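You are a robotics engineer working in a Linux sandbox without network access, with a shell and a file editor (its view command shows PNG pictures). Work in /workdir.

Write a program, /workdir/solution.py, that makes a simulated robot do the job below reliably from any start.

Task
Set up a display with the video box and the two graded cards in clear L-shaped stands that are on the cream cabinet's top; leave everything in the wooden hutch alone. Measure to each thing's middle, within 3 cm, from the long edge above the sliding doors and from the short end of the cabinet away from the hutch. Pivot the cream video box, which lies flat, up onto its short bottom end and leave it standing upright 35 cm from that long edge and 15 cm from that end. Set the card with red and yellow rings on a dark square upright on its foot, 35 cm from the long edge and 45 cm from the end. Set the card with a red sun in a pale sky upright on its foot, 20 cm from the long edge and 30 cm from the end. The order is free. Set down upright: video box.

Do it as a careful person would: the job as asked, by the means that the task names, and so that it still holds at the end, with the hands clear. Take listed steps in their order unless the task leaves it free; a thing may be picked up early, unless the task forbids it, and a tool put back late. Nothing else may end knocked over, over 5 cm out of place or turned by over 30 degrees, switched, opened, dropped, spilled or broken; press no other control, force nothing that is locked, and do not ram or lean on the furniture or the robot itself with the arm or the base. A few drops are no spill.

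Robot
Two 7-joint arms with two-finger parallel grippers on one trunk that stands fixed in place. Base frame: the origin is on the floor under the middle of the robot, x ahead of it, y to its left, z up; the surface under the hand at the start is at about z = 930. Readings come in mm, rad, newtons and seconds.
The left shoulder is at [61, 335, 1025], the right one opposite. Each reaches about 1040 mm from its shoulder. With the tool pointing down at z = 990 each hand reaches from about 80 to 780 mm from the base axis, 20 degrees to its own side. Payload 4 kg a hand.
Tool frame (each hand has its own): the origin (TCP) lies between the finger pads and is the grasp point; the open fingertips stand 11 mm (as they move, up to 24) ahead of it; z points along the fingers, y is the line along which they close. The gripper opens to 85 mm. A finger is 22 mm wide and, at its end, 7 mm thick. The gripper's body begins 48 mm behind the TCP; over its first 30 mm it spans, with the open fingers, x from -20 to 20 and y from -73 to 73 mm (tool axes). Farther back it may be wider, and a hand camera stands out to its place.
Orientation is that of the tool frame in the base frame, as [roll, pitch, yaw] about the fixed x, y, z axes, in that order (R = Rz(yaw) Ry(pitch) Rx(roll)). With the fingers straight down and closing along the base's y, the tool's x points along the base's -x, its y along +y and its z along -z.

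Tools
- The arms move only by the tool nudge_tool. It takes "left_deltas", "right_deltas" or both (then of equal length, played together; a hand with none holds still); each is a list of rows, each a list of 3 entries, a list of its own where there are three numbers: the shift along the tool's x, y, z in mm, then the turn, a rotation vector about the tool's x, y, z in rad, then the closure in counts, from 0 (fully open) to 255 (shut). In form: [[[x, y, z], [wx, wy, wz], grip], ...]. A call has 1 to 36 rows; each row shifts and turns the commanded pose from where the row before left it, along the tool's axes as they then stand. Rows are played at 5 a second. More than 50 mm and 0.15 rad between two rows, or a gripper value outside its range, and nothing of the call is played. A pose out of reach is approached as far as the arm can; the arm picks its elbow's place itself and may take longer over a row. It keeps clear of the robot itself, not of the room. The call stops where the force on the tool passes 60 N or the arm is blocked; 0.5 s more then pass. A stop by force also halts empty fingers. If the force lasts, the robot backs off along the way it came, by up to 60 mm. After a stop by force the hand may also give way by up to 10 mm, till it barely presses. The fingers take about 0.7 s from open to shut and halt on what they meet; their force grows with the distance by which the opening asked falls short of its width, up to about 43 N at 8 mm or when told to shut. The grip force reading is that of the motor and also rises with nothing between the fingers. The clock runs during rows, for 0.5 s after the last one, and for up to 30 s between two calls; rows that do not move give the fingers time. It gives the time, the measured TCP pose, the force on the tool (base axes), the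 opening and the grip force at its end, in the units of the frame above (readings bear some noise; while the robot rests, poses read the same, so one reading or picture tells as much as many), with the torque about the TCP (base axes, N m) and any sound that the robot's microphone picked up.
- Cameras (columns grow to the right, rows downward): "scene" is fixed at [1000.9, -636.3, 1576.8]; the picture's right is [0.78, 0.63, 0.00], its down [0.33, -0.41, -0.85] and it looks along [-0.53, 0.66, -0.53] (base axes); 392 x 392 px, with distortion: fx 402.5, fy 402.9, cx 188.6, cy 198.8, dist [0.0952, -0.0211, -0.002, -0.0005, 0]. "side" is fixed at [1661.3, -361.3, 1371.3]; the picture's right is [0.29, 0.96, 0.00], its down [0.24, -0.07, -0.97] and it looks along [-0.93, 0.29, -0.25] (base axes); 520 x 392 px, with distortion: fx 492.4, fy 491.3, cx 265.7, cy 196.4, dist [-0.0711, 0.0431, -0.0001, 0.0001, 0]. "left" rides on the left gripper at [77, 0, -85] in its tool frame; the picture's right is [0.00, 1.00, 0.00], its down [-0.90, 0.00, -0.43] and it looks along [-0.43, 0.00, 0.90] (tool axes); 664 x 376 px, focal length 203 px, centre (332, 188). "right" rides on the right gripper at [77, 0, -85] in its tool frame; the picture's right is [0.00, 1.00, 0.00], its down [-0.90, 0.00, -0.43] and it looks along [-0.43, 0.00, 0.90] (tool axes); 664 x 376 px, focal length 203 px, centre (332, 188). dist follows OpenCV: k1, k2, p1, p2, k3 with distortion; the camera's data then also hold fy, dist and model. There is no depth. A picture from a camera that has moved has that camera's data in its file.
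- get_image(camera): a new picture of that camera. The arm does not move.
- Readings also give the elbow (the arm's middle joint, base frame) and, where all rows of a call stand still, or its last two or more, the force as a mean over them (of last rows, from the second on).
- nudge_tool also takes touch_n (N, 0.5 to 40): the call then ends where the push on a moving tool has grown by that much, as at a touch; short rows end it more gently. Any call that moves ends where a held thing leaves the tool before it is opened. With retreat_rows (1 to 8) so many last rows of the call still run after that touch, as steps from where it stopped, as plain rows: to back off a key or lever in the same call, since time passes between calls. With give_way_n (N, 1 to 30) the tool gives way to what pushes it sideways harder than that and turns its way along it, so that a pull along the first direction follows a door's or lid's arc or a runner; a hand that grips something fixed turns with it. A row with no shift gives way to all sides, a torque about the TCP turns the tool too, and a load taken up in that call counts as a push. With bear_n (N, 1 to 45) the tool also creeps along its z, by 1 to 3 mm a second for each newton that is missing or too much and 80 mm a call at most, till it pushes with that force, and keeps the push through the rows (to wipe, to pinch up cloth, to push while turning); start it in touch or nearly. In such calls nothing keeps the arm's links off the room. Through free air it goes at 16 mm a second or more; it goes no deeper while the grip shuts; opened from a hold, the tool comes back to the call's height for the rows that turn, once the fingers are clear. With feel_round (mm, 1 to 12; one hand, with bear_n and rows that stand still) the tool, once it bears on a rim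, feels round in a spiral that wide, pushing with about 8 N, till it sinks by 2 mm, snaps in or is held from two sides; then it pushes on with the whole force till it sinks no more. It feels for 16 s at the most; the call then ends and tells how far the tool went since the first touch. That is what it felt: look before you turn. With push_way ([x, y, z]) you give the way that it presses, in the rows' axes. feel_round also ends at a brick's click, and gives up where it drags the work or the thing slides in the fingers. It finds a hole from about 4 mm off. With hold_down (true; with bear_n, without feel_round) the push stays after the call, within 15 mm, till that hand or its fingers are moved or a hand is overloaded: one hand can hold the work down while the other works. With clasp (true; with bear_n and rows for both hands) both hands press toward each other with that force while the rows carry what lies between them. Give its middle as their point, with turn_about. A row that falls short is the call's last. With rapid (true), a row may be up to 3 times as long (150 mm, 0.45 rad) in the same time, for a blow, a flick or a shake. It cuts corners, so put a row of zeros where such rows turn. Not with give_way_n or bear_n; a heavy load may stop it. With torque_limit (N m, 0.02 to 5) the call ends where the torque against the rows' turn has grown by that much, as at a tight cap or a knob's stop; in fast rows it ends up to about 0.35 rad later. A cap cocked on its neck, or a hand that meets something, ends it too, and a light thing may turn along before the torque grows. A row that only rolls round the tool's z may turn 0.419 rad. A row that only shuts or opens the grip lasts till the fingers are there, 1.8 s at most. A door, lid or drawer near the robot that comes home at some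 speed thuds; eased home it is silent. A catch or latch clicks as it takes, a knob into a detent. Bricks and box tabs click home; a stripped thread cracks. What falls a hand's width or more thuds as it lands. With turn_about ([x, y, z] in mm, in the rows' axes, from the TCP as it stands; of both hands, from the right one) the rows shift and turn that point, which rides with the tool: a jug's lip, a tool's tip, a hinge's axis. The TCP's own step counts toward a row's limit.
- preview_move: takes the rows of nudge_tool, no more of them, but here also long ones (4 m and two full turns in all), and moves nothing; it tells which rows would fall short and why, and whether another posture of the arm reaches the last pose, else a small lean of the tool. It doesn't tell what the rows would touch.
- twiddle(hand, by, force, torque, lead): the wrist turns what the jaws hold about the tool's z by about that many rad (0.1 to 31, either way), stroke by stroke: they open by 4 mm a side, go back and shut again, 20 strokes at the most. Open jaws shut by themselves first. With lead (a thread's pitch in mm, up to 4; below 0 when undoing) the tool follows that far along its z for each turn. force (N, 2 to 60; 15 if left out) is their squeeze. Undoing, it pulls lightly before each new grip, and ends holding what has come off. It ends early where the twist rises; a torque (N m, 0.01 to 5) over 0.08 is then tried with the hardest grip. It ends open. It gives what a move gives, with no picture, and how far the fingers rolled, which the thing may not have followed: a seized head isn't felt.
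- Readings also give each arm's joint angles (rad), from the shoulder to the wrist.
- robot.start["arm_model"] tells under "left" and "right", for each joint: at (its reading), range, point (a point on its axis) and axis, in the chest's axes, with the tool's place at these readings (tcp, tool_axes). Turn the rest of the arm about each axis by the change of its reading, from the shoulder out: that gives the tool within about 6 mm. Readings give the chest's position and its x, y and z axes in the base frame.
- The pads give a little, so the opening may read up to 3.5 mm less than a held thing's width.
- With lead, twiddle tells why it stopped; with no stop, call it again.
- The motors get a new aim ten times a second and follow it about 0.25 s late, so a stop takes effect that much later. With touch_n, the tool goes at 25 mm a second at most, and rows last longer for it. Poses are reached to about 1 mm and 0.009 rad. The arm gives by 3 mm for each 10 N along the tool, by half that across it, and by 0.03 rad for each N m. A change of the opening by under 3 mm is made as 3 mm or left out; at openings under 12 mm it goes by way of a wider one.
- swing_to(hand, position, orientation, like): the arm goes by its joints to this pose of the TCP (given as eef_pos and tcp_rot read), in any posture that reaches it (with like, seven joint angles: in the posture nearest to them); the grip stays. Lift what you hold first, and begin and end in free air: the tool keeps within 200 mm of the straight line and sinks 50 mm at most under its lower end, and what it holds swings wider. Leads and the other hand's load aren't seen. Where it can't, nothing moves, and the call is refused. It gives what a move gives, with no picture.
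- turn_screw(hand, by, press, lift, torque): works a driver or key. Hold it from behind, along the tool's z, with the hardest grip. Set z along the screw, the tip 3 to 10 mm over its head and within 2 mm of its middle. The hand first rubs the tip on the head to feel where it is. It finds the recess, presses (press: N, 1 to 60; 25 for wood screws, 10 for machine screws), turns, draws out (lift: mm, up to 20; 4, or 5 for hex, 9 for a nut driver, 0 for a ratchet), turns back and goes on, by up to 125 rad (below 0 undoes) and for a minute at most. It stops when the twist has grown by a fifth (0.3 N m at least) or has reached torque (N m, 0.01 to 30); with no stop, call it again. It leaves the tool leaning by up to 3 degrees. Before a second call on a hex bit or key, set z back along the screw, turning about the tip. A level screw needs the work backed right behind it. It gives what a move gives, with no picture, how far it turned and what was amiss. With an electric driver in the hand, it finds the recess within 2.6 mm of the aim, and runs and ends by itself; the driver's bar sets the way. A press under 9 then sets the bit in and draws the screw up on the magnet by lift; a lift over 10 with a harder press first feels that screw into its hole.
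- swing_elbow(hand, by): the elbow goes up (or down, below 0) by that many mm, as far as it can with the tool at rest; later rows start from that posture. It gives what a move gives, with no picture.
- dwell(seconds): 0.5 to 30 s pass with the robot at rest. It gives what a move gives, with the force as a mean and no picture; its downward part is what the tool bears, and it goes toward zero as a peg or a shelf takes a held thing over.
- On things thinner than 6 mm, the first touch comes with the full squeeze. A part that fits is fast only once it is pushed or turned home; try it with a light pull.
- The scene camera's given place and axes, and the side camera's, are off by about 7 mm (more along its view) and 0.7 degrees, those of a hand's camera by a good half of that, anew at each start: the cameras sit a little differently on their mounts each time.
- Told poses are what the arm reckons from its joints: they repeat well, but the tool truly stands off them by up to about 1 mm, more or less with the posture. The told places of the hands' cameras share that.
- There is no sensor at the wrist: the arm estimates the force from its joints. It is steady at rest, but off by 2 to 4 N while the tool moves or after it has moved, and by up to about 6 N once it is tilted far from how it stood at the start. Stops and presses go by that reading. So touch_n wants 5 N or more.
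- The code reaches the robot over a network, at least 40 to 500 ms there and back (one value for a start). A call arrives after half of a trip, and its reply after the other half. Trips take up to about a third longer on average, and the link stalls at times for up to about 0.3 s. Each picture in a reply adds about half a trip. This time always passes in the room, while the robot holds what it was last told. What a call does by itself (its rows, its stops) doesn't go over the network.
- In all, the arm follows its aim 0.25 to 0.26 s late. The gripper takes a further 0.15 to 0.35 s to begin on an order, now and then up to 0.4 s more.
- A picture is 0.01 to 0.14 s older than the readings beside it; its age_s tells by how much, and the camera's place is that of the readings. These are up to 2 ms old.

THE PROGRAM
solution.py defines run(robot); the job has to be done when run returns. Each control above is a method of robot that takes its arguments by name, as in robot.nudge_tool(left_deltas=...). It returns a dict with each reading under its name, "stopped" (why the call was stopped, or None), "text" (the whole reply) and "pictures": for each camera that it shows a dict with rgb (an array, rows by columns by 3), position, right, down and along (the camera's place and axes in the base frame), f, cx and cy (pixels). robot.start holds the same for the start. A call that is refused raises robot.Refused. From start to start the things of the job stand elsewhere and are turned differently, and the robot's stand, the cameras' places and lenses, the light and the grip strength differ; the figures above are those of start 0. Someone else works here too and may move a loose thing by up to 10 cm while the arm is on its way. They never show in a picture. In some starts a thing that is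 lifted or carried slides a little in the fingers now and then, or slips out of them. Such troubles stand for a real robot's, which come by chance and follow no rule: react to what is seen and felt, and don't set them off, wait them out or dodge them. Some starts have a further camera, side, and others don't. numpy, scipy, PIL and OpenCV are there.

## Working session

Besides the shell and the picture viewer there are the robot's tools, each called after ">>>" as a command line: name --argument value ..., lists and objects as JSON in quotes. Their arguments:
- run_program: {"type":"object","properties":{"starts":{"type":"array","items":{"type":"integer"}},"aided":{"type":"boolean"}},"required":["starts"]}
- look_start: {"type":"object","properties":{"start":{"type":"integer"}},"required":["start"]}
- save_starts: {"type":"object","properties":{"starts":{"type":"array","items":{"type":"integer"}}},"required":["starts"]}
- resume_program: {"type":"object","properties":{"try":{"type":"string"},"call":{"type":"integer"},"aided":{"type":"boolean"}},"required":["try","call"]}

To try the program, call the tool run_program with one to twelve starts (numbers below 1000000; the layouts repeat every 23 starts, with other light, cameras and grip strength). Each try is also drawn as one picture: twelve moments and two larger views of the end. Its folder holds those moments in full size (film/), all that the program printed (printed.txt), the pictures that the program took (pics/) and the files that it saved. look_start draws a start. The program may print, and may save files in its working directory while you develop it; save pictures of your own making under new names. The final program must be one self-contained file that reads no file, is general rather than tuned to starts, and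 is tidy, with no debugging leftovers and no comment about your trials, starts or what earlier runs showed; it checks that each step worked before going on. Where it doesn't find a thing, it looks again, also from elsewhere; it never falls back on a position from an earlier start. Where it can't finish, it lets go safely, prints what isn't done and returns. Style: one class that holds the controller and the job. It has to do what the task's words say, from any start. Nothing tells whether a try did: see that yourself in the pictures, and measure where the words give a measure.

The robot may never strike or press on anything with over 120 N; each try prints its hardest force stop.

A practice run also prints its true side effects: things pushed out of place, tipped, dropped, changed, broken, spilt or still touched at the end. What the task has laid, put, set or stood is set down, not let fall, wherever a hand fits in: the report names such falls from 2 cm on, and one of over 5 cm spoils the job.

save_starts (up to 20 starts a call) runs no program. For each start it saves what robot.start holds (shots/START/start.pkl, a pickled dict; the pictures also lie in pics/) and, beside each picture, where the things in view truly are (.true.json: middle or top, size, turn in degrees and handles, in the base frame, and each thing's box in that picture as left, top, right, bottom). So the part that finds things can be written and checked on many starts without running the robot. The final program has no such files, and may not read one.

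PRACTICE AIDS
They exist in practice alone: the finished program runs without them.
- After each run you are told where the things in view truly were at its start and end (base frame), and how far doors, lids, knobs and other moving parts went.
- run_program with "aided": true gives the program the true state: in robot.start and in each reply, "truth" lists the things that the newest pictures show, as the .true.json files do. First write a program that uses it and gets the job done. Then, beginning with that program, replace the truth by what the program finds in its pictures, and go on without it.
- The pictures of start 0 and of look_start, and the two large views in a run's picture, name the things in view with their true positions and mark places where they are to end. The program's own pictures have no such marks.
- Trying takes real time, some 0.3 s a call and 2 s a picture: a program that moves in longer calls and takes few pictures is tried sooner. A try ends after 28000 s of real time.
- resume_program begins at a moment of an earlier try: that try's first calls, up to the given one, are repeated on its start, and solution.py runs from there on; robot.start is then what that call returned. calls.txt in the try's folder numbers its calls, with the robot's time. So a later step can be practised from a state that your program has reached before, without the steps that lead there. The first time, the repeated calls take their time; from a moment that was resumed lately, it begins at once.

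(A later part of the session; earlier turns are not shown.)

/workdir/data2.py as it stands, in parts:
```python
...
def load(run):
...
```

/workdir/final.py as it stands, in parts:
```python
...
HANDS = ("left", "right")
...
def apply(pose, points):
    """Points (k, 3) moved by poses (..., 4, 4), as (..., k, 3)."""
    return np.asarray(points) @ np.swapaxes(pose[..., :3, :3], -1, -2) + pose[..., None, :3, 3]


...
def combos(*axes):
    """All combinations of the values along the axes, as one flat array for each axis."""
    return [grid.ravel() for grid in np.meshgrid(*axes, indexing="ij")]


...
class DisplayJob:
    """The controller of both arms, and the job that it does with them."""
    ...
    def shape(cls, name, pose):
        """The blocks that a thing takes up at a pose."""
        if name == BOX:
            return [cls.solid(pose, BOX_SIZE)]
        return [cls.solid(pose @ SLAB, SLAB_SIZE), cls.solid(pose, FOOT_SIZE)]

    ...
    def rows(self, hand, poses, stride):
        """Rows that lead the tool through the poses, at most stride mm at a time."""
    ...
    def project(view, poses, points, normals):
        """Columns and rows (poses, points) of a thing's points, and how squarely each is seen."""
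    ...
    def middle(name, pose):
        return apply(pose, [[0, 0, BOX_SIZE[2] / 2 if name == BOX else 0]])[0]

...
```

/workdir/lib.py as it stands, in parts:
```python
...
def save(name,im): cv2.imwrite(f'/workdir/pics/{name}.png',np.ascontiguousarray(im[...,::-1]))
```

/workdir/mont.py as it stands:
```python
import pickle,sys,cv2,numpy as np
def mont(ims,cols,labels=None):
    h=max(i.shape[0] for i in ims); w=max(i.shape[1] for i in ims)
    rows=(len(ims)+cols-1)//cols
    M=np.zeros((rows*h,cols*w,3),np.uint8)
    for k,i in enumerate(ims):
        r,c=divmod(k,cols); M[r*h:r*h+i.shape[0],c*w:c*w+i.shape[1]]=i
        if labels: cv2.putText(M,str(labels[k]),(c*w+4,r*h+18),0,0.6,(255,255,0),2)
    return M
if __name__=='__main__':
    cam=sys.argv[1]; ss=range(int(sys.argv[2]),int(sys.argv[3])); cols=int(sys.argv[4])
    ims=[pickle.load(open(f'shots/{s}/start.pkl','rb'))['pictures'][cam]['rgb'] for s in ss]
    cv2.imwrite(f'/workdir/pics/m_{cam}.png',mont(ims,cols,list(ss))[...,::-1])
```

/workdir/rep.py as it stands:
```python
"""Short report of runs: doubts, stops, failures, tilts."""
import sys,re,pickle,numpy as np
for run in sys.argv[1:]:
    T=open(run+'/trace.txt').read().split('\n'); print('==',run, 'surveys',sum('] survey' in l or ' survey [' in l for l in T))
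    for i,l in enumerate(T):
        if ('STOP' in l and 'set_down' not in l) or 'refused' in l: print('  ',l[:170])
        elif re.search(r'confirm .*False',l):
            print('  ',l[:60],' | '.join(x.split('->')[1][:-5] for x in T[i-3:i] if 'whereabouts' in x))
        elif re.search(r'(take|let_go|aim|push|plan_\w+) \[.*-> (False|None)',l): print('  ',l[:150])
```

>>> run_program --starts '[230,231,232,234,235,237,238,239,240,241,242,243]' --aided false

```text
start 230: the program ran to its end; ended at 463 s after 173 calls; force stops 0; side effects: none; picture: runs/014_start230/film.png
truly, at the start (base frame, mm): video box middle [360.0, -170.0, 943.0], turned -90.0 degrees; cream cabinet top top [575.0, -70.0, 930.0], turned -90.0 degrees; graded trading card middle [339.0, 73.0, 999.0], turned 85.0 degrees; graded trading card middle [739.0, -44.0, 999.0], turned 163.0 degrees; paperback book middle [439.0, 518.0, 1064.0], turned 0.0 degrees; compact disc case middle [460.0, 500.0, 1280.0], turned -91.0 degrees; compact disc case middle [460.0, 500.0, 1291.0], turned -87.0 degrees; compact disc case middle [460.0, 500.0, 1301.0], turned -92.0 degrees; compact disc case middle [460.0, 500.0, 1311.0], turned -93.0 degrees; paperback book middle [437.0, 541.0, 1064.0], turned 0.0 degrees; trinket box middle [800.0, 313.0, 960.0], turned 0.0 degrees; paperback book middle [440.0, 566.0, 1064.0], turned 0.0 degrees
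truly, at the end (base frame, mm): video box middle [645.0, -201.0, 1025.0], turned -50.0 degrees; cream cabinet top top [575.0, -70.0, 930.0], turned -90.0 degrees; graded trading card middle [653.0, 100.0, 999.0], turned 84.0 degrees; graded trading card middle [499.0, -47.0, 999.0], turned 162.0 degrees; compact disc case middle [460.0, 500.0, 1301.0], turned -92.0 degrees; compact disc case middle [460.0, 500.0, 1291.0], turned -87.0 degrees; compact disc case middle [460.0, 500.0, 1311.0], turned -93.0 degrees; compact disc case middle [460.0, 500.0, 1280.0], turned -91.0 degrees; paperback book middle [442.0, 469.0, 1064.0], turned 0.0 degrees; paperback book middle [436.0, 493.0, 1064.0], turned 0.0 degrees; paperback book middle [439.0, 518.0, 1064.0], turned 0.0 degrees; paperback book middle [437.0, 541.0, 1064.0], turned 0.0 degrees; paperback book middle [440.0, 566.0, 1064.0], turned 0.0 degrees; paperback book middle [442.0, 589.0, 1064.0], turned 0.0 degrees

start 231: the program ran to its end; ended at 364 s after 145 calls; force stops 0; side effects: none; picture: runs/014_start231/film.png
truly, at the start (base frame, mm): video box middle [410.0, -120.0, 943.0], turned -90.0 degrees; cream cabinet top top [625.0, -20.0, 930.0], turned -90.0 degrees; graded trading card middle [405.0, 167.0, 999.0], turned 5.0 degrees; graded trading card middle [712.0, 26.0, 999.0], turned -124.0 degrees; paperback book middle [488.0, 473.0, 1064.0], turned 0.0 degrees; paperback book middle [493.0, 496.0, 1064.0], turned 0.0 degrees; paperback book middle [492.0, 519.0, 1064.0], turned 0.0 degrees; paperback book middle [486.0, 543.0, 1064.0], turned 0.0 degrees; paperback book middle [489.0, 568.0, 1064.0], turned 0.0 degrees; compact disc case middle [510.0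, 550.0, 1280.0], turned -91.0 degrees; compact disc case middle [510.0, 550.0, 1291.0], turned -87.0 degrees; compact disc case middle [510.0, 550.0, 1301.0], turned -92.0 degrees; paperback book middle [487.0, 591.0, 1064.0], turned 0.0 degrees; compact disc case middle [510.0, 550.0, 1311.0], turned -93.0 degrees; paperback book middle [490.0, 616.0, 1064.0], turned 0.0 degrees
truly, at the end (base frame, mm): video box middle [698.0, -148.0, 1025.0], turned -29.0 degrees; cream cabinet top top [625.0, -20.0, 930.0], turned -90.0 degrees; graded trading card middle [696.0, 152.0, 999.0], turned 8.0 degrees; graded trading card middle [550.0, 6.0, 999.0], turned -145.0 degrees; compact disc case middle [510.0, 550.0, 1301.0], turned -92.0 degrees; compact disc case middle [510.0, 550.0, 1291.0], turned -87.0 degrees; compact disc case middle [510.0, 550.0, 1311.0], turned -93.0 degrees; compact disc case middle [510.0, 550.0, 1280.0], turned -91.0 degrees; paperback book middle [488.0, 473.0, 1064.0], turned 0.0 degrees; paperback book middle [493.0, 496.0, 1064.0], turned 0.0 degrees; paperback book middle [492.0, 519.0, 1064.0], turned 0.0 degrees; paperback book middle [486.0, 543.0, 1064.0], turned 0.0 degrees; paperback book middle [489.0, 568.0, 1064.0], turned 0.0 degrees

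start 232: the program ran to its end; ended at 1055 s after 393 calls; force stops 0; side effects: none; picture: runs/014_start232/film.png
truly, at the start (base frame, mm): video box middle [360.0, -170.0, 943.0], turned -90.0 degrees; cream cabinet top top [575.0, -70.0, 930.0], turned -90.0 degrees; graded trading card middle [343.0, 141.0, 999.0], turned -90.0 degrees; graded trading card middle [771.0, -39.0, 999.0], turned 144.0 degrees; paperback book middle [438.0, 423.0, 1064.0], turned 0.0 degrees; paperback book middle [443.0, 446.0, 1064.0], turned 0.0 degrees; paperback book middle [442.0, 469.0, 1064.0], turned 0.0 degrees; paperback book middle [436.0, 493.0, 1064.0], turned 0.0 degrees; compact disc case middle [460.0, 500.0, 1280.0], turned -91.0 degrees; paperback book middle [439.0, 518.0, 1064.0], turned 0.0 degrees; compact disc case middle [460.0, 500.0, 1291.0], turned -87.0 degrees; compact disc case middle [460.0, 500.0, 1301.0], turned -92.0 degrees; compact disc case middle [460.0, 500.0, 1311.0], turned -93.0 degrees; paperback book middle [437.0, 541.0, 1064.0], turned 0.0 degrees
truly, at the end (base frame, mm): video box middle [639.0, -194.0, 1025.0], turned -30.0 degrees; cream cabinet top top [575.0, -70.0, 930.0], turned -90.0 degrees; graded trading card middle [343.0, 141.0, 999.0], turned -90.0 degrees; graded trading card middle [501.0, -46.0, 999.0], turned 144.0 degrees; compact disc case middle [460.0, 500.0, 1301.0], turned -92.0 degrees; compact disc case middle [460.0, 500.0, 1291.0], turned -87.0 degrees; compact disc case middle [460.0, 500.0, 1311.0], turned -93.0 degrees; compact disc case middle [460.0, 500.0, 1280.0], turned -91.0 degrees; paperback book middle [438.0, 423.0, 1064.0], turned 0.0 degrees; paperback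 book middle [443.0, 446.0, 1064.0], turned 0.0 degrees; paperback book middle [442.0, 469.0, 1064.0], turned 0.0 degrees; paperback book middle [436.0, 493.0, 1064.0], turned 0.0 degrees; paperback book middle [439.0, 518.0, 1064.0], turned 0.0 degrees; paperback book middle [437.0, 541.0, 1064.0], turned 0.0 degrees; paperback book middle [440.0, 566.0, 1064.0], turned 0.0 degrees; paperback book middle [442.0, 589.0, 1064.0], turned 0.0 degrees
Not done: the rings card does not stand in its place.

start 234: the program ran to its end; ended at 483 s after 179 calls; force stops 0; side effects: none; picture: runs/014_start234/film.png
truly, at the start (base frame, mm): video box middle [360.0, -170.0, 943.0], turned -90.0 degrees; cream cabinet top top [575.0, -70.0, 930.0], turned -90.0 degrees; graded trading card middle [435.0, 112.0, 999.0], turned 114.0 degrees; graded trading card middle [812.0, 68.0, 999.0], turned 170.0 degrees; paperback book middle [438.0, 423.0, 1064.0], turned 0.0 degrees; paperback book middle [443.0, 446.0, 1064.0], turned 0.0 degrees; paperback book middle [442.0, 469.0, 1064.0], turned 0.0 degrees; compact disc case middle [460.0, 500.0, 1280.0], turned -91.0 degrees; paperback book middle [436.0, 493.0, 1064.0], turned 0.0 degrees; compact disc case middle [460.0, 500.0, 1291.0], turned -87.0 degrees; compact disc case middle [460.0, 500.0, 1301.0], turned -92.0 degrees; compact disc case middle [460.0, 500.0, 1311.0], turned -93.0 degrees; paperback book middle [439.0, 518.0, 1064.0], turned 0.0 degrees
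truly, at the end (base frame, mm): video box middle [656.0, -199.0, 1025.0], turned -129.0 degrees; cream cabinet top top [575.0, -70.0, 930.0], turned -90.0 degrees; graded trading card middle [652.0, 107.0, 999.0], turned 115.0 degrees; graded trading card middle [511.0, -49.0, 999.0], turned 172.0 degrees; compact disc case middle [460.0, 500.0, 1301.0], turned -92.0 degrees; compact disc case middle [460.0, 500.0, 1291.0], turned -87.0 degrees; compact disc case middle [460.0, 500.0, 1311.0], turned -93.0 degrees; compact disc case middle [460.0, 500.0, 1280.0], turned -91.0 degrees; paperback book middle [442.0, 469.0, 1064.0], turned 0.0 degrees; paperback book middle [436.0, 493.0, 1064.0], turned 0.0 degrees; paperback book middle [439.0, 518.0, 1064.0], turned 0.0 degrees; paperback book middle [437.0, 541.0, 1064.0], turned 0.0 degrees; paperback book middle [440.0, 566.0, 1064.0], turned 0.0 degrees; paperback book middle [442.0, 589.0, 1064.0], turned 0.0 degrees

start 235: the program ran to its end; ended at 999 s after 405 calls; force stops 0; side effects: none; picture: runs/014_start235/film.png
truly, at the start (base frame, mm): video box middle [410.0, -170.0, 943.0], turned -90.0 degrees; cream cabinet top top [625.0, -70.0, 930.0], turned -90.0 degrees; graded trading card middle [486.0, 95.0, 999.0], turned -90.0 degrees; graded trading card middle [828.0, -27.0, 999.0], turned 13.0 degrees; paperback book middle [488.0, 423.0, 1064.0], turned 0.0 degrees; paperback book middle [493.0, 446.0, 1064.0], turned 0.0 degrees; paperback book middle [492.0, 469.0, 1064.0], turned 0.0 degrees; paperback book middle [486.0, 493.0, 1064.0], turned 0.0 degrees; compact disc case middle [510.0, 500.0, 1280.0], turned -91.0 degrees; compact disc case middle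 [510.0, 500.0, 1291.0], turned -87.0 degrees; paperback book middle [489.0, 518.0, 1064.0], turned 0.0 degrees; compact disc case middle [510.0, 500.0, 1301.0], turned -92.0 degrees; compact disc case middle [510.0, 500.0, 1311.0], turned -93.0 degrees; paperback book middle [487.0, 541.0, 1064.0], turned 0.0 degrees
truly, at the end (base frame, mm): video box middle [700.0, -199.0, 1025.0], turned -29.0 degrees; cream cabinet top top [625.0, -70.0, 930.0], turned -90.0 degrees; graded trading card middle [486.0, 95.0, 999.0], turned -90.0 degrees; graded trading card middle [543.0, -50.0, 999.0], turned 13.0 degrees; compact disc case middle [510.0, 500.0, 1301.0], turned -92.0 degrees; compact disc case middle [510.0, 500.0, 1291.0], turned -87.0 degrees; compact disc case middle [510.0, 500.0, 1311.0], turned -93.0 degrees; compact disc case middle [510.0, 500.0, 1280.0], turned -91.0 degrees; paperback book middle [488.0, 423.0, 1064.0], turned 0.0 degrees; paperback book middle [493.0, 446.0, 1064.0], turned 0.0 degrees; paperback book middle [492.0, 469.0, 1064.0], turned 0.0 degrees; paperback book middle [486.0, 493.0, 1064.0], turned 0.0 degrees; paperback book middle [489.0, 518.0, 1064.0], turned 0.0 degrees; paperback book middle [487.0, 541.0, 1064.0], turned 0.0 degrees; paperback book middle [490.0, 566.0, 1064.0], turned 0.0 degrees
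Not done: the rings card does not stand in its place.

start 237: the program ran to its end; ended at 617 s after 225 calls; force stops 0; side effects: none; picture: runs/014_start237/film.png
truly, at the start (base frame, mm): video box middle [360.0, -170.0, 943.0], turned -90.0 degrees; cream cabinet top top [575.0, -70.0, 930.0], turned -90.0 degrees; graded trading card middle [608.0, 4.0, 999.0], turned -97.0 degrees; graded trading card middle [745.0, -6.0, 999.0], turned 106.0 degrees; paperback book middle [438.0, 423.0, 1064.0], turned 0.0 degrees; paperback book middle [443.0, 446.0, 1064.0], turned 0.0 degrees; paperback book middle [442.0, 469.0, 1064.0], turned 0.0 degrees; paperback book middle [436.0, 493.0, 1064.0], turned 0.0 degrees; compact disc case middle [460.0, 500.0, 1280.0], turned -91.0 degrees; compact disc case middle [460.0, 500.0, 1291.0], turned -87.0 degrees; paperback book middle [439.0, 518.0, 1064.0], turned 0.0 degrees; compact disc case middle [460.0, 500.0, 1301.0], turned -92.0 degrees; compact disc case middle [460.0, 500.0, 1311.0], turned -93.0 degrees; paperback book middle [437.0, 541.0, 1064.0], turned 0.0 degrees
truly, at the end (base frame, mm): video box middle [648.0, -199.0, 1025.0], turned -50.0 degrees; cream cabinet top top [575.0, -70.0, 930.0], turned -90.0 degrees; graded trading card middle [645.0, 99.0, 999.0], turned -117.0 degrees; graded trading card middle [501.0, -44.0, 999.0], turned 164.0 degrees; compact disc case middle [460.0, 500.0, 1301.0], turned -92.0 degrees; compact disc case middle [460.0, 500.0, 1291.0], turned -87.0 degrees; compact disc case middle [460.0, 500.0, 1311.0], turned -93.0 degrees; compact disc case middle [460.0, 500.0, 1280.0], turned -91.0 degrees; paperback book middle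 [438.0, 423.0, 1064.0], turned 0.0 degrees; paperback book middle [443.0, 446.0, 1064.0], turned 0.0 degrees; paperback book middle [442.0, 469.0, 1064.0], turned 0.0 degrees; paperback book middle [436.0, 493.0, 1064.0], turned 0.0 degrees; paperback book middle [439.0, 518.0, 1064.0], turned 0.0 degrees; paperback book middle [437.0, 541.0, 1064.0], turned 0.0 degrees; paperback book middle [440.0, 566.0, 1064.0], turned 0.0 degrees; paperback book middle [442.0, 589.0, 1064.0], turned 0.0 degrees

start 238: the program ran to its end; ended at 597 s after 238 calls; force stops 0; side effects: none; picture: runs/014_start238/film.png
truly, at the start (base frame, mm): video box middle [410.0, -120.0, 943.0], turned -90.0 degrees; cream cabinet top top [625.0, -20.0, 930.0], turned -90.0 degrees; graded trading card middle [601.0, 141.0, 999.0], turned -162.0 degrees; graded trading card middle [845.0, -11.0, 999.0], turned 31.0 degrees; paperback book middle [488.0, 473.0, 1064.0], turned 0.0 degrees; paperback book middle [493.0, 496.0, 1064.0], turned 0.0 degrees; paperback book middle [492.0, 519.0, 1064.0], turned 0.0 degrees; paperback book middle [486.0, 543.0, 1064.0], turned 0.0 degrees
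truly, at the end (base frame, mm): video box middle [706.0, -153.0, 1025.0], turned -29.0 degrees; cream cabinet top top [625.0, -20.0, 930.0], turned -90.0 degrees; graded trading card middle [704.0, 149.0, 999.0], turned 162.0 degrees; graded trading card middle [555.0, -3.0, 999.0], turned 28.0 degrees; compact disc case middle [510.0, 550.0, 1291.0], turned -87.0 degrees; paperback book middle [488.0, 473.0, 1064.0], turned 0.0 degrees; paperback book middle [493.0, 496.0, 1064.0], turned 0.0 degrees; paperback book middle [492.0, 519.0, 1064.0], turned 0.0 degrees; paperback book middle [486.0, 543.0, 1064.0], turned 0.0 degrees; paperback book middle [489.0, 568.0, 1064.0], turned 0.0 degrees

start 239: the program ran to its end; ended at 651 s after 253 calls; force stops 0; side effects: none; picture: runs/014_start239/film.png
truly, at the start (base frame, mm): video box middle [460.0, -120.0, 943.0], turned -90.0 degrees; cream cabinet top top [675.0, -20.0, 930.0], turned -90.0 degrees; graded trading card middle [705.0, 69.0, 999.0], turned 133.0 degrees; graded trading card middle [825.0, -14.0, 999.0], turned 135.0 degrees; paperback book middle [538.0, 473.0, 1064.0], turned 0.0 degrees; paperback book middle [543.0, 496.0, 1064.0], turned 0.0 degrees; paperback book middle [542.0, 519.0, 1064.0], turned 0.0 degrees; paperback book middle [536.0, 543.0, 1064.0], turned 0.0 degrees; paperback book middle [539.0, 568.0, 1064.0], turned 0.0 degrees; compact disc case middle [560.0, 550.0, 1280.0], turned -91.0 degrees; compact disc case middle [560.0, 550.0, 1291.0], turned -87.0 degrees; compact disc case middle [560.0, 550.0, 1301.0], turned -92.0 degrees
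truly, at the end (base frame, mm): video box middle [744.0, -145.0, 1025.0], turned -10.0 degrees; cream cabinet top top [675.0, -20.0, 930.0], turned -90.0 degrees; graded trading card middle [752.0, 156.0, 999.0], turned 134.0 degrees; graded trading card middle [603.0, 6.0, 999.0], turned 137.0 degrees; compact disc case middle [560.0, 550.0, 1301.0], turned -92.0 degrees; compact disc case middle [560.0, 550.0, 1291.0], turned -87.0 degrees; compact disc case middle [560.0, 550.0, 1311.0], turned -93.0 degrees; compact disc case middle [560.0, 550.0, 1280.0], turned -91.0 degrees; paperback book middle [538.0, 473.0, 1064.0], turned 0.0 degrees; paperback book middle [543.0, 496.0, 1064.0], turned 0.0 degrees; paperback book middle [542.0, 519.0, 1064.0], turned 0.0 degrees

start 240: the program ran to its end; ended at 518 s after 176 calls; force stops 0; side effects: none; picture: runs/014_start240/film.png
truly, at the start (base frame, mm): video box middle [410.0, -120.0, 943.0], turned -90.0 degrees; cream cabinet top top [625.0, -20.0, 930.0], turned -90.0 degrees; graded trading card middle [627.0, 210.0, 999.0], turned 153.0 degrees; graded trading card middle [766.0, 32.0, 999.0], turned -84.0 degrees; paperback book middle [488.0, 473.0, 1064.0], turned 0.0 degrees; paperback book middle [493.0, 496.0, 1064.0], turned 0.0 degrees; paperback book middle [492.0, 519.0, 1064.0], turned 0.0 degrees; paperback book middle [486.0, 543.0, 1064.0], turned 0.0 degrees; paperback book middle [489.0, 568.0, 1064.0], turned 0.0 degrees; compact disc case middle [510.0, 550.0, 1280.0], turned -91.0 degrees; compact disc case middle [510.0, 550.0, 1291.0], turned -87.0 degrees; compact disc case middle [510.0, 550.0, 1301.0], turned -92.0 degrees; paperback book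 middle [487.0, 591.0, 1064.0], turned 0.0 degrees; compact disc case middle [510.0, 550.0, 1311.0], turned -93.0 degrees; trinket box middle [780.0, 280.0, 960.0], turned 0.0 degrees
truly, at the end (base frame, mm): video box middle [701.0, -149.0, 1025.0], turned -30.0 degrees; cream cabinet top top [625.0, -20.0, 930.0], turned -90.0 degrees; graded trading card middle [699.0, 151.0, 999.0], turned 156.0 degrees; graded trading card middle [557.0, -1.0, 999.0], turned -36.0 degrees; compact disc case middle [510.0, 550.0, 1301.0], turned -92.0 degrees; compact disc case middle [510.0, 550.0, 1291.0], turned -87.0 degrees; compact disc case middle [510.0, 550.0, 1311.0], turned -93.0 degrees; compact disc case middle [510.0, 550.0, 1280.0], turned -91.0 degrees; paperback book middle [488.0, 473.0, 1064.0], turned 0.0 degrees; paperback book middle [493.0, 496.0, 1064.0], turned 0.0 degrees; paperback book middle [492.0, 519.0, 1064.0], turned 0.0 degrees; paperback book middle [486.0, 543.0, 1064.0], turned 0.0 degrees; paperback book middle [489.0, 568.0, 1064.0], turned 0.0 degrees

start 241: the program ran to its end; ended at 488 s after 181 calls; force stops 0; side effects: none; picture: runs/014_start241/film.png
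truly, at the start (base frame, mm): video box middle [360.0, -170.0, 943.0], turned -90.0 degrees; cream cabinet top top [575.0, -70.0, 930.0], turned -90.0 degrees; graded trading card middle [360.0, 176.0, 999.0], turned 79.0 degrees; graded trading card middle [616.0, -6.0, 999.0], turned 78.0 degrees; paperback book middle [438.0, 423.0, 1064.0], turned 0.0 degrees; trinket box middle [800.0, 293.0, 960.0], turned 0.0 degrees
truly, at the end (base frame, mm): video box middle [649.0, -202.0, 1025.0], turned -51.0 degrees; cream cabinet top top [575.0, -70.0, 930.0], turned -90.0 degrees; graded trading card middle [652.0, 98.0, 999.0], turned 81.0 degrees; graded trading card middle [502.0, -42.0, 999.0], turned 77.0 degrees; paperback book middle [438.0, 423.0, 1064.0], turned 0.0 degrees; paperback book middle [442.0, 469.0, 1064.0], turned 0.0 degrees; paperback book middle [436.0, 493.0, 1064.0], turned 0.0 degrees; paperback book middle [439.0, 518.0, 1064.0], turned 0.0 degrees; paperback book middle [437.0, 541.0, 1064.0], turned 0.0 degrees; paperback book middle [440.0, 566.0, 1064.0], turned 0.0 degrees; paperback book middle [442.0, 589.0, 1064.0], turned 0.0 degrees

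start 242: the program ran to its end; ended at 481 s after 181 calls; force stops 0; side effects: none; picture: runs/014_start242/film.png
truly, at the start (base frame, mm): video box middle [360.0, -120.0, 943.0], turned -90.0 degrees; cream cabinet top top [575.0, -20.0, 930.0], turned -90.0 degrees; graded trading card middle [520.0, 190.0, 999.0], turned 7.0 degrees; graded trading card middle [713.0, 5.0, 999.0], turned -20.0 degrees; paperback book middle [438.0, 473.0, 1064.0], turned 0.0 degrees; paperback book middle [443.0, 496.0, 1064.0], turned 0.0 degrees; paperback book middle [442.0, 519.0, 1064.0], turned 0.0 degrees; paperback book middle [436.0, 543.0, 1064.0], turned 0.0 degrees
truly, at the end (base frame, mm): video box middle [648.0, -144.0, 1025.0], turned -30.0 degrees; cream cabinet top top [575.0, -20.0, 930.0], turned -90.0 degrees; graded trading card middle [643.0, 153.0, 999.0], turned 8.0 degrees; graded trading card middle [501.0, 5.0, 999.0], turned -20.0 degrees; paperback book middle [438.0, 473.0, 1064.0], turned 0.0 degrees; paperback book middle [443.0, 496.0, 1064.0], turned 0.0 degrees; paperback book middle [442.0, 519.0, 1064.0], turned 0.0 degrees; paperback book middle [436.0, 543.0, 1064.0], turned 0.0 degrees; paperback book middle [439.0, 568.0, 1064.0], turned 0.0 degrees; paperback book middle [437.0, 591.0, 1064.0], turned 0.0 degrees

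start 243: the program ran to its end; ended at 371 s after 155 calls; force stops 0; side effects: none; picture: runs/014_start243/film.png
truly, at the start (base frame, mm): video box middle [410.0, -120.0, 943.0], turned -90.0 degrees; cream cabinet top top [625.0, -20.0, 930.0], turned -90.0 degrees; graded trading card middle [446.0, 42.0, 999.0], turned 179.0 degrees; graded trading card middle [821.0, 0.0, 999.0], turned 174.0 degrees; paperback book middle [488.0, 473.0, 1064.0], turned 0.0 degrees; paperback book middle [493.0, 496.0, 1064.0], turned 0.0 degrees; paperback book middle [492.0, 519.0, 1064.0], turned 0.0 degrees
truly, at the end (base frame, mm): video box middle [697.0, -147.0, 1025.0], turned -30.0 degrees; cream cabinet top top [625.0, -20.0, 930.0], turned -90.0 degrees; graded trading card middle [702.0, 152.0, 999.0], turned 177.0 degrees; graded trading card middle [556.0, 6.0, 999.0], turned -165.0 degrees; compact disc case middle [510.0, 550.0, 1301.0], turned -92.0 degrees; compact disc case middle [510.0, 550.0, 1291.0], turned -87.0 degrees; compact disc case middle [510.0, 550.0, 1280.0], turned -91.0 degrees; paperback book middle [488.0, 473.0, 1064.0], turned 0.0 degrees; paperback book middle [493.0, 496.0, 1064.0], turned 0.0 degrees; paperback book middle [492.0, 519.0, 1064.0], turned 0.0 degrees; paperback book middle [486.0, 543.0, 1064.0], turned 0.0 degrees; paperback book middle [489.0, 568.0, 1064.0], turned 0.0 degrees
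```

```bash
cd /workdir && python rep.py runs/014_start* | cut -c1-170; grep -E 'corner' runs/014_start232/trace.txt runs/014_start235/trace.txt | cut -c15-330
```

```text
== runs/014_start230 surveys 3
== runs/014_start231 surveys 2
== runs/014_start232 surveys 8
   [285s #115]   confirm ['rings card'] -> False (8s)  0.07 / 0.22 at [ 636. -105.] |  0.31 / 0.15 at [326. 171.] |  0.24 / 0.19 at [475. -21.]
   [378s #147]   confirm ['rings card'] -> False (4s)  0.02 / 0.20 at [ 704. -122.] |  0.32 / 0.14 at [305. 237.] |  0.23 / 0.16 at [428. -12.]
   [501s #197]   confirm ['rings card'] -> False (5s)  0.05 / 0.20 at [ 546. -167.] |  0.29 / 0.14 at [231.  54.] |  0.19 / 0.17 at [429. -11.]
   [622s #238]   confirm ['rings card'] -> False (5s)  0.07 / 0.19 at [ 681. -104.] |  0.31 / 0.15 at [325. 175.] |  0.21 / 0.16 at [430. -11.]
   [721s #271]   confirm ['rings card'] -> False (4s)  0.07 / 0.19 at [ 515. -108.] |  0.31 / 0.14 at [326. 173.] |  0.22 / 0.15 at [430.  -6.]
   [829s #308]   confirm ['rings card'] -> False (4s)  0.05 / 0.18 at [649. -70.] |  0.32 / 0.15 at [328. 167.] |  0.22 / 0.16 at [393.  79.]
   [942s #349]   confirm ['rings card'] -> False (4s)  0.10 / 0.19 at [ 662. -144.] |  0.29 / 0.15 at [234.  26.] |  0.03 / 0.24 at [605. -96.]
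   [1043s #388]   confirm ['rings card'] -> False (4s)  0.09 / 0.22 at [ 735. -234.] |  0.30 / 0.15 at [245.  95.] |  0.06 / 0.19 at [ 414. -164.]
== runs/014_start234 surveys 3
   [208s #80]   confirm ['sun card'] -> False (9s)  0.38 / 0.28 at [ 693. -190.] |  0.41 / 0.12 at [439.  76.] |  0.06 / 0.36 at [800. 131.]
== runs/014_start235 surveys 8
   [218s #98]   confirm ['rings card'] -> False (4s)  0.03 / 0.23 at [647. -78.] |  0.48 / 0.19 at [484.  65.] |  0.16 / 0.17 at [605. -76.]
   [320s #139]   confirm ['rings card'] -> False (5s)  0.07 / 0.19 at [ 589. -120.] |  0.47 / 0.19 at [484.  66.] |  0.16 / 0.18 at [601. -75.]
   [437s #186]   confirm ['rings card'] -> False (5s)  0.05 / 0.18 at [ 612. -100.] |  0.49 / 0.20 at [485.  67.] |  0.17 / 0.18 at [599. -72.]
   [554s #231]   confirm ['rings card'] -> False (4s)  0.07 / 0.19 at [ 657. -101.] |  0.49 / 0.19 at [485. 118.] |  0.16 / 0.19 at [599. -71.]
   [666s #273]   confirm ['rings card'] -> False (4s)  0.05 / 0.18 at [ 689. -107.] |  0.48 / 0.20 at [484.  65.] |  0.16 / 0.19 at [602. -73.]
   [781s #318]   confirm ['rings card'] -> False (3s)  0.05 / 0.18 at [ 691. -141.] |  0.47 / 0.18 at [485. 118.] |  0.16 / 0.18 at [606. -77.]
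   [892s #363]   confirm ['rings card'] -> False (4s)  0.06 / 0.20 at [672. -88.] |  0.49 / 0.19 at [509.  83.] |  0.17 / 0.18 at [602. -74.]
   [989s #401]   confirm ['rings card'] -> False (4s)  0.06 / 0.18 at [ 625. -116.] |  0.47 / 0.18 at [485. 119.] |  0.16 / 0.21 at [535.  60.]
== runs/014_start237 surveys 4
   [205s #79]   confirm ['sun card'] -> False (8s)  0.16 / 0.25 at [ 708. -284.] |  0.41 / 0.18 at [592. -73.] |  -0.06 / 0.38 at [784.  44.]
   [374s #140]   confirm ['rings card'] -> False (6s)  0.14 / 0.24 at [ 646. -149.] |  0.45 / 0.24 at [590.  15.] |  0.44 / 0.20 at [510.  24.]
== runs/014_start238 surveys 4
   [119s #44]   confirm ['video box'] -> False (5s)  0.04 / 0.36 at [470. -72.] |  0.42 / 0.31 at [580. 149.] |  0.38 / 0.29 at [825.  -5.]
   [182s #74] plan_pivot [] -> None (0s)
== runs/014_start239 surveys 4
   [143s #53]   confirm ['video box'] -> False (5s)  0.35 / 0.31 at [ 398. -131.] |  0.18 / 0.12 at [685.  87.] |  0.11 / 0.23 at [ 792. -129.]
   [280s #103]   confirm ['video box'] -> False (5s)  0.35 / 0.30 at [ 398. -135.] |  0.18 / 0.12 at [681.  90.] |  0.11 / 0.22 at [ 746. -118.]
== runs/014_start240 surveys 3
   [278s #100]   confirm ['rings card'] -> False (6s)  0.42 / 0.36 at [ 721. -138.] |  0.06 / 0.40 at [564. 264.] |  0.39 / 0.23 at [574.   9.]
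== runs/014_start241 surveys 3
   [123s #40]   confirm ['video box'] -> False (5s)  0.35 / 0.28 at [ 339. -117.] |  0.06 / 0.21 at [287. 113.] |  -0.00 / 0.34 at [668.  61.]
== runs/014_start242 surveys 3
      refused swing_to it found no way there; nothing moved
      refused swing_to it found no way there; nothing moved
      refused swing_to it found no way there; nothing moved
      refused swing_to it found no way there; nothing moved
== runs/014_start243 surveys 2
232/trace.txt:        corner [ 297.8 -346.2] 0.5 {'video box': ([355.0, -162.0, 943.0], -90, 'flat'), 'rings card': ([342.0, 143.0, 930.0], -90, ''), 'sun card': ([775.0, -37.0, 930.0], 144, '')} [([803.0, 437.0], [105.0, 50.0]), ([321.0, 428.0], [35.0, 115.0])]
232/trace.txt:        corner [ 297.8 -346.2] 0.5 {'video box': ([647.0, -193.0, 1025.0], -30, ''), 'rings card': ([342.0, 143.0, 930.0], -90, ''), 'sun card': ([496.0, -45.0, 930.0], 144, '')} [([803.0, 437.0], [105.0, 50.0]), ([321.0, 428.0], [35.0, 115.0]), ([636.0, -105.0], [105.0, 26.0])]
232/trace.txt:        corner [ 298.6 -345.1] 0.4 {'video box': ([657.0, -194.0, 1025.0], -32, ''), 'rings card': ([340.0, 144.0, 930.0], -88, ''), 'sun card': ([498.0, -44.0, 930.0], 143, '')} [([804.0, 430.0], [100.0, 50.0]), ([322.0, 429.0], [35.0, 115.0])]
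232/trace.txt:        corner [ 298.6 -345.1] 0.4 {'video box': ([657.0, -194.0, 1025.0], -32, ''), 'rings card': ([340.0, 144.0, 930.0], -88, ''), 'sun card': ([498.0, -44.0, 930.0], 143, '')} [([804.0, 430.0], [100.0, 50.0]), ([322.0, 429.0], [35.0, 115.0]), ([704.0, -122.0], [105.0, 26.0])]
232/trace.txt:        corner [ 289.4 -345.3] 0.0 {'video box': ([658.0, -195.0, 1025.0], -30, ''), 'rings card': ([343.0, 146.0, 930.0], -89, ''), 'sun card': ([495.0, -47.0, 930.0], 140, '')} [([801.0, 426.0], [100.0, 50.0]), ([318.0, 444.0], [85.0, 35.0])]
232/trace.txt:        corner [ 289.4 -345.3] 0.0 {'video box': ([641.0, -195.0, 1025.0], -30, ''), 'rings card': ([343.0, 146.0, 930.0], -89, ''), 'sun card': ([495.0, -47.0, 930.0], 140, '')} [([801.0, 426.0], [100.0, 50.0]), ([318.0, 444.0], [85.0, 35.0]), ([546.0, -167.0], [105.0, 26.0])]
232/trace.txt:        corner [ 291.5 -341.8] -0.2 {'video box': ([640.0, -192.0, 1025.0], -31, ''), 'rings card': ([339.0, 148.0, 930.0], -88, ''), 'sun card': ([498.0, -44.0, 930.0], 143, '')} [([804.0, 435.0], [105.0, 55.0]), ([324.0, 432.0], [35.0, 115.0])]
232/trace.txt:        corner [ 291.5 -341.8] -0.2 {'video box': ([640.0, -192.0, 1025.0], -31, ''), 'rings card': ([339.0, 148.0, 930.0], -88, ''), 'sun card': ([498.0, -44.0, 930.0], 143, '')} [([804.0, 435.0], [105.0, 55.0]), ([324.0, 432.0], [35.0, 115.0]), ([681.0, -104.0], [105.0, 26.0])]
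232/trace.txt:        corner [ 289.3 -346.5] -0.2 {'video box': ([641.0, -192.0, 1025.0], -30, ''), 'rings card': ([341.0, 147.0, 930.0], -86, ''), 'sun card': ([496.0, -47.0, 930.0], 142, '')} [([801.0, 426.0], [95.0, 55.0]), ([321.0, 425.0], [35.0, 120.0])]
232/trace.txt:        corner [ 289.3 -346.5] -0.2 {'video box': ([641.0, -192.0, 1025.0], -30, ''), 'rings card': ([341.0, 147.0, 930.0], -86, ''), 'sun card': ([496.0, -47.0, 930.0], 142, '')} [([801.0, 426.0], [95.0, 55.0]), ([321.0, 425.0], [35.0, 120.0]), ([515.0, -108.0], [105.0, 26.0])]
232/trace.txt:        corner [ 289.8 -339.4] -0.7 {'video box': ([640.0, -192.0, 1025.0], -31, ''), 'rings card': ([341.0, 147.0, 930.0], -88, ''), 'sun card': ([498.0, -44.0, 930.0], 140, '')} [([806.0, 426.0], [100.0, 60.0]), ([329.0, 434.0], [35.0, 115.0])]
232/trace.txt:        corner [ 289.8 -339.4] -0.7 {'video box': ([640.0, -192.0, 1025.0], -31, ''), 'rings card': ([341.0, 147.0, 930.0], -88, ''), 'sun card': ([498.0, -44.0, 930.0], 140, '')} [([806.0, 426.0], [100.0, 60.0]), ([329.0, 434.0], [35.0, 115.0]), ([649.0, -70.0], [105.0, 26.0])]
232/trace.txt:        corner [ 290.2 -345.1] -0.3 {'video box': ([639.0, -192.0, 1025.0], -30, ''), 'rings card': ([342.0, 146.0, 930.0], -89, ''), 'sun card': ([500.0, -45.0, 930.0], 142, '')} [([803.0, 421.0], [95.0, 55.0]), ([323.0, 429.0], [35.0, 115.0])]
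232/trace.txt:        corner [ 290.2 -345.1] -0.3 {'video box': ([639.0, -192.0, 1025.0], -30, ''), 'rings card': ([342.0, 146.0, 930.0], -89, ''), 'sun card': ([500.0, -45.0, 930.0], 142, '')} [([803.0, 421.0], [95.0, 55.0]), ([323.0, 429.0], [35.0, 115.0]), ([605.0, -97.0], [80.0, 6.0]), ([605.0, -96.0], [60.0, 7
232/trace.txt:        corner [ 287.5 -345. ] -0.5 {'video box': ([641.0, -192.0, 1025.0], -30, ''), 'rings card': ([340.0, 144.0, 930.0], -88, ''), 'sun card': ([498.0, -47.0, 930.0], 140, '')} [([803.0, 424.0], [95.0, 55.0]), ([323.0, 429.0], [35.0, 115.0])]
232/trace.txt:        corner [ 287.5 -345. ] -0.5 {'video box': ([641.0, -192.0, 1025.0], -30, ''), 'rings card': ([340.0, 144.0, 930.0], -88, ''), 'sun card': ([498.0, -47.0, 930.0], 140, '')} [([803.0, 424.0], [95.0, 55.0]), ([323.0, 429.0], [35.0, 115.0]), ([735.0, -234.0], [105.0, 26.0]), ([413.0, -166.0], [80.
235/trace.txt:        corner [ 349.  -349.9] 0.0 {'video box': ([409.0, -170.0, 943.0], -90, 'flat'), 'rings card': ([485.0, 94.0, 930.0], -90, ''), 'sun card': ([833.0, -26.0, 930.0], 12, '')} [([853.0, 379.0], [105.0, 65.0]), ([378.0, 424.0], [35.0, 115.0])]
235/trace.txt:        corner [ 349.  -349.9] 0.0 {'video box': ([700.0, -200.0, 1025.0], -30, ''), 'rings card': ([485.0, 94.0, 930.0], -90, ''), 'sun card': ([548.0, -49.0, 930.0], 13, '')} [([853.0, 379.0], [105.0, 65.0]), ([378.0, 424.0], [35.0, 115.0]), ([647.0, -78.0], [105.0, 26.0])]
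235/trace.txt:        corner [ 348.9 -349.6] 0.0 {'video box': ([705.0, -200.0, 1025.0], -31, ''), 'rings card': ([484.0, 93.0, 930.0], -91, ''), 'sun card': ([543.0, -50.0, 930.0], 13, '')} [([855.0, 377.0], [100.0, 60.0]), ([378.0, 427.0], [110.0, 35.0])]
235/trace.txt:        corner [ 348.9 -349.6] 0.0 {'video box': ([705.0, -200.0, 1025.0], -31, ''), 'rings card': ([484.0, 93.0, 930.0], -91, ''), 'sun card': ([543.0, -50.0, 930.0], 13, '')} [([855.0, 377.0], [100.0, 60.0]), ([378.0, 427.0], [110.0, 35.0]), ([589.0, -120.0], [105.0, 26.0])]
235/trace.txt:        corner [ 348.7 -347.4] -0.2 {'video box': ([704.0, -200.0, 1025.0], -31, ''), 'rings card': ([483.0, 94.0, 930.0], -91, ''), 'sun card': ([543.0, -50.0, 930.0], 13, '')} [([856.0, 375.0], [95.0, 65.0]), ([381.0, 427.0], [35.0, 115.0])]
235/trace.txt:        corner [ 348.7 -347.4] -0.2 {'video box': ([704.0, -200.0, 1025.0], -31, ''), 'rings card': ([483.0, 94.0, 930.0], -91, ''), 'sun card': ([543.0, -50.0, 930.0], 13, '')} [([856.0, 375.0], [95.0, 65.0]), ([381.0, 427.0], [35.0, 115.0]), ([612.0, -100.0], [105.0, 26.0])]
235/trace.txt:        corner [ 348.7 -347.8] -0.2 {'video box': ([704.0, -200.0, 1025.0], -30, ''), 'rings card': ([485.0, 94.0, 930.0], -90, ''), 'sun card': ([542.0, -50.0, 930.0], 13, '')} [([856.0, 387.0], [120.0, 65.0]), ([381.0, 429.0], [110.0, 35.0])]
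235/trace.txt:        corner [ 348.7 -347.8] -0.2 {'video box': ([704.0, -200.0, 1025.0], -30, ''), 'rings card': ([485.0, 94.0, 930.0], -90, ''), 'sun card': ([542.0, -50.0, 930.0], 13, '')} [([856.0, 387.0], [120.0, 65.0]), ([381.0, 429.0], [110.0, 35.0]), ([657.0, -101.0], [105.0, 26.0])]
235/trace.txt:        corner [ 350.2 -350. ] 0.2 {'video box': ([704.0, -200.0, 1025.0], -30, ''), 'rings card': ([484.0, 93.0, 930.0], -91, ''), 'sun card': ([543.0, -50.0, 930.0], 12, '')} [([851.0, 384.0], [110.0, 65.0]), ([376.0, 429.0], [105.0, 35.0])]
235/trace.txt:        corner [ 350.2 -350. ] 0.2 {'video box': ([704.0, -200.0, 1025.0], -30, ''), 'rings card': ([484.0, 93.0, 930.0], -91, ''), 'sun card': ([543.0, -50.0, 930.0], 12, '')} [([851.0, 384.0], [110.0, 65.0]), ([376.0, 429.0], [105.0, 35.0]), ([689.0, -107.0], [105.0, 26.0])]
235/trace.txt:        corner [ 350.  -347.5] 0.0 {'video box': ([705.0, -200.0, 1025.0], -30, ''), 'rings card': ([484.0, 94.0, 930.0], -90, ''), 'sun card': ([542.0, -50.0, 930.0], 12, '')} [([854.0, 379.0], [100.0, 65.0]), ([379.0, 426.0], [35.0, 115.0])]
235/trace.txt:        corner [ 350.  -347.5] 0.0 {'video box': ([705.0, -200.0, 1025.0], -30, ''), 'rings card': ([484.0, 94.0, 930.0], -90, ''), 'sun card': ([542.0, -50.0, 930.0], 12, '')} [([854.0, 379.0], [100.0, 65.0]), ([379.0, 426.0], [35.0, 115.0]), ([691.0, -141.0], [105.0, 26.0])]
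235/trace.txt:        corner [ 348.7 -347.4] -0.2 {'video box': ([703.0, -200.0, 1025.0], -30, ''), 'rings card': ([485.0, 94.0, 930.0], -90, ''), 'sun card': ([542.0, -49.0, 930.0], 12, '')} [([856.0, 385.0], [115.0, 65.0]), ([381.0, 429.0], [110.0, 35.0])]
235/trace.txt:        corner [ 348.7 -347.4] -0.2 {'video box': ([703.0, -200.0, 1025.0], -30, ''), 'rings card': ([485.0, 94.0, 930.0], -90, ''), 'sun card': ([542.0, -49.0, 930.0], 12, '')} [([856.0, 385.0], [115.0, 65.0]), ([381.0, 429.0], [110.0, 35.0]), ([672.0, -88.0], [105.0, 26.0])]
235/trace.txt:        corner [ 348.9 -349.6] 0.0 {'video box': ([705.0, -199.0, 1025.0], -31, ''), 'rings card': ([484.0, 95.0, 930.0], -91, ''), 'sun card': ([543.0, -50.0, 930.0], 13, '')} [([855.0, 377.0], [100.0, 60.0]), ([378.0, 432.0], [100.0, 35.0])]
235/trace.txt:        corner [ 348.9 -349.6] 0.0 {'video box': ([705.0, -199.0, 1025.0], -31, ''), 'rings card': ([484.0, 95.0, 930.0], -91, ''), 'sun card': ([543.0, -50.0, 930.0], 13, '')} [([855.0, 377.0], [100.0, 60.0]), ([378.0, 432.0], [100.0, 35.0]), ([625.0, -116.0], [105.0, 26.0])]
```

```bash
cd /workdir && cat > data3.py <<'E'
"""Confirm picture sets with believed poses; moved = the next survey put the thing elsewhere."""
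import pickle,sys,numpy as np,re
exec(open('final.py').read())
out=[]
for run in sys.argv[2:]:
    L=pickle.load(open(run+'/log.pkl','rb')); cur=None; C=[]
    for i,e in enumerate(L):
        if e['call']=='get_image' and 'confirm' in e['tag']:
            cam=e['kw']['camera']
            if cam not in HANDS: continue
            if cur is None or cam in cur['pics']:
                cur={'run':run[5:],'pics':{},'n':e['n'],'i':i,'tag':e['tag'],'name':e['tag'].split('confirm:')[-1],'things':e['things'],'corner':e['corner']}; C.append(cur)
            cur['pics'][cam]=e['pics'][cam]
        else: cur=None
    for k,c in enumerate(C):
        c['moved']={}
        nxt=next((i for i in range(c['i'],len(L)) if 'survey' in L[i]['tag']),None)
        last=k+1==len(C) or (nxt is not None and C[k+1]['i']>nxt)
        if nxt and last:
            after=next((L[i]['things'] for i in range(nxt,len(L)) if 'survey' not in L[i]['tag']),None)
            for n,p in (after or {}).items():
                if n in c['things'] and np.linalg.norm(DisplayJob.middle(n,p)-DisplayJob.middle(n,c['things'][n]))>35: c['moved'][n]=p
    print(run,len(C),[(c['n'],c['name'],list(c['moved'])) for c in C if c['moved']])
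    out+=C
pickle.dump(out,open(sys.argv[1],'wb'))
E
python data3.py c1.pkl runs/011_* runs/012_* runs/013_* runs/014_*; ls -la c1.pkl; free -g | head -2
cat > t17.py <<'E'
exec(open('final.py').read())
import pickle
from lib import save,project
C=pickle.load(open('c1.pkl','rb')); rows=[]
for run,n in (('014_start232',114),('014_start235',97),('014_start239',52)):
    c=[c for c in C if c['run']==run and abs(c['n']-n)<=1][0]; ims=[]
    for h in HANDS:
        p=c['pics'][h]; im=p['rgb'].copy()
        for name,pose in c['things'].items():
            f,half,_=DisplayJob.shape(name,pose)[0]
            P=apply(f,np.stack(combos([-1,1],[-1,1],[-1,1]),1)*half)
            if ((P-p['position'])@p['along']).min()>10:
                cv2.polylines(im,[cv2.convexHull(np.int32(project(p,P)))],True,(255,0,255),1)
        ims.append(im)
    rows.append(np.hstack(ims))
save('fa',np.vstack(rows))
E
python t17.py
```

```text
runs/011_start10 18 [(46, 'video box', ['video box'])]
runs/011_start13 10 [(46, 'video box', ['video box'])]
runs/011_start14 16 [(53, 'video box', ['video box']), (124, 'rings card', ['rings card'])]
runs/011_start15 16 []
runs/011_start16 16 []
runs/011_start17 17 []
runs/011_start18 19 []
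runs/011_start7 18 []
runs/012_start13 16 []
runs/012_start29 21 []
runs/012_start3 19 []
runs/012_start6 16 []
runs/013_start118 16 []
runs/013_start121 16 []
runs/013_start134 16 [(95, 'sun card', ['rings card'])]
runs/013_start135 20 []
runs/013_start136 17 [(39, 'video box', ['rings card'])]
runs/013_start137 16 []
runs/014_start230 16 []
runs/014_start231 16 []
runs/014_start232 26 []
runs/014_start234 17 [(79, 'sun card', ['sun card'])]
runs/014_start235 28 []
runs/014_start237 19 [(78, 'sun card', ['sun card'])]
runs/014_start238 21 [(43, 'video box', ['video box']), (90, 'video box', ['video box'])]
runs/014_start239 22 []
runs/014_start240 17 [(99, 'rings card', ['rings card'])]
runs/014_start241 17 [(39, 'video box', ['sun card'])]
runs/014_start242 16 []
runs/014_start243 16 []
-rw-r--r-- 1 agent agent 800466952 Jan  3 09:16 c1.pkl
               total        used        free      shared  buff/cache   available
Mem:               3           0           1           0           2           3
```

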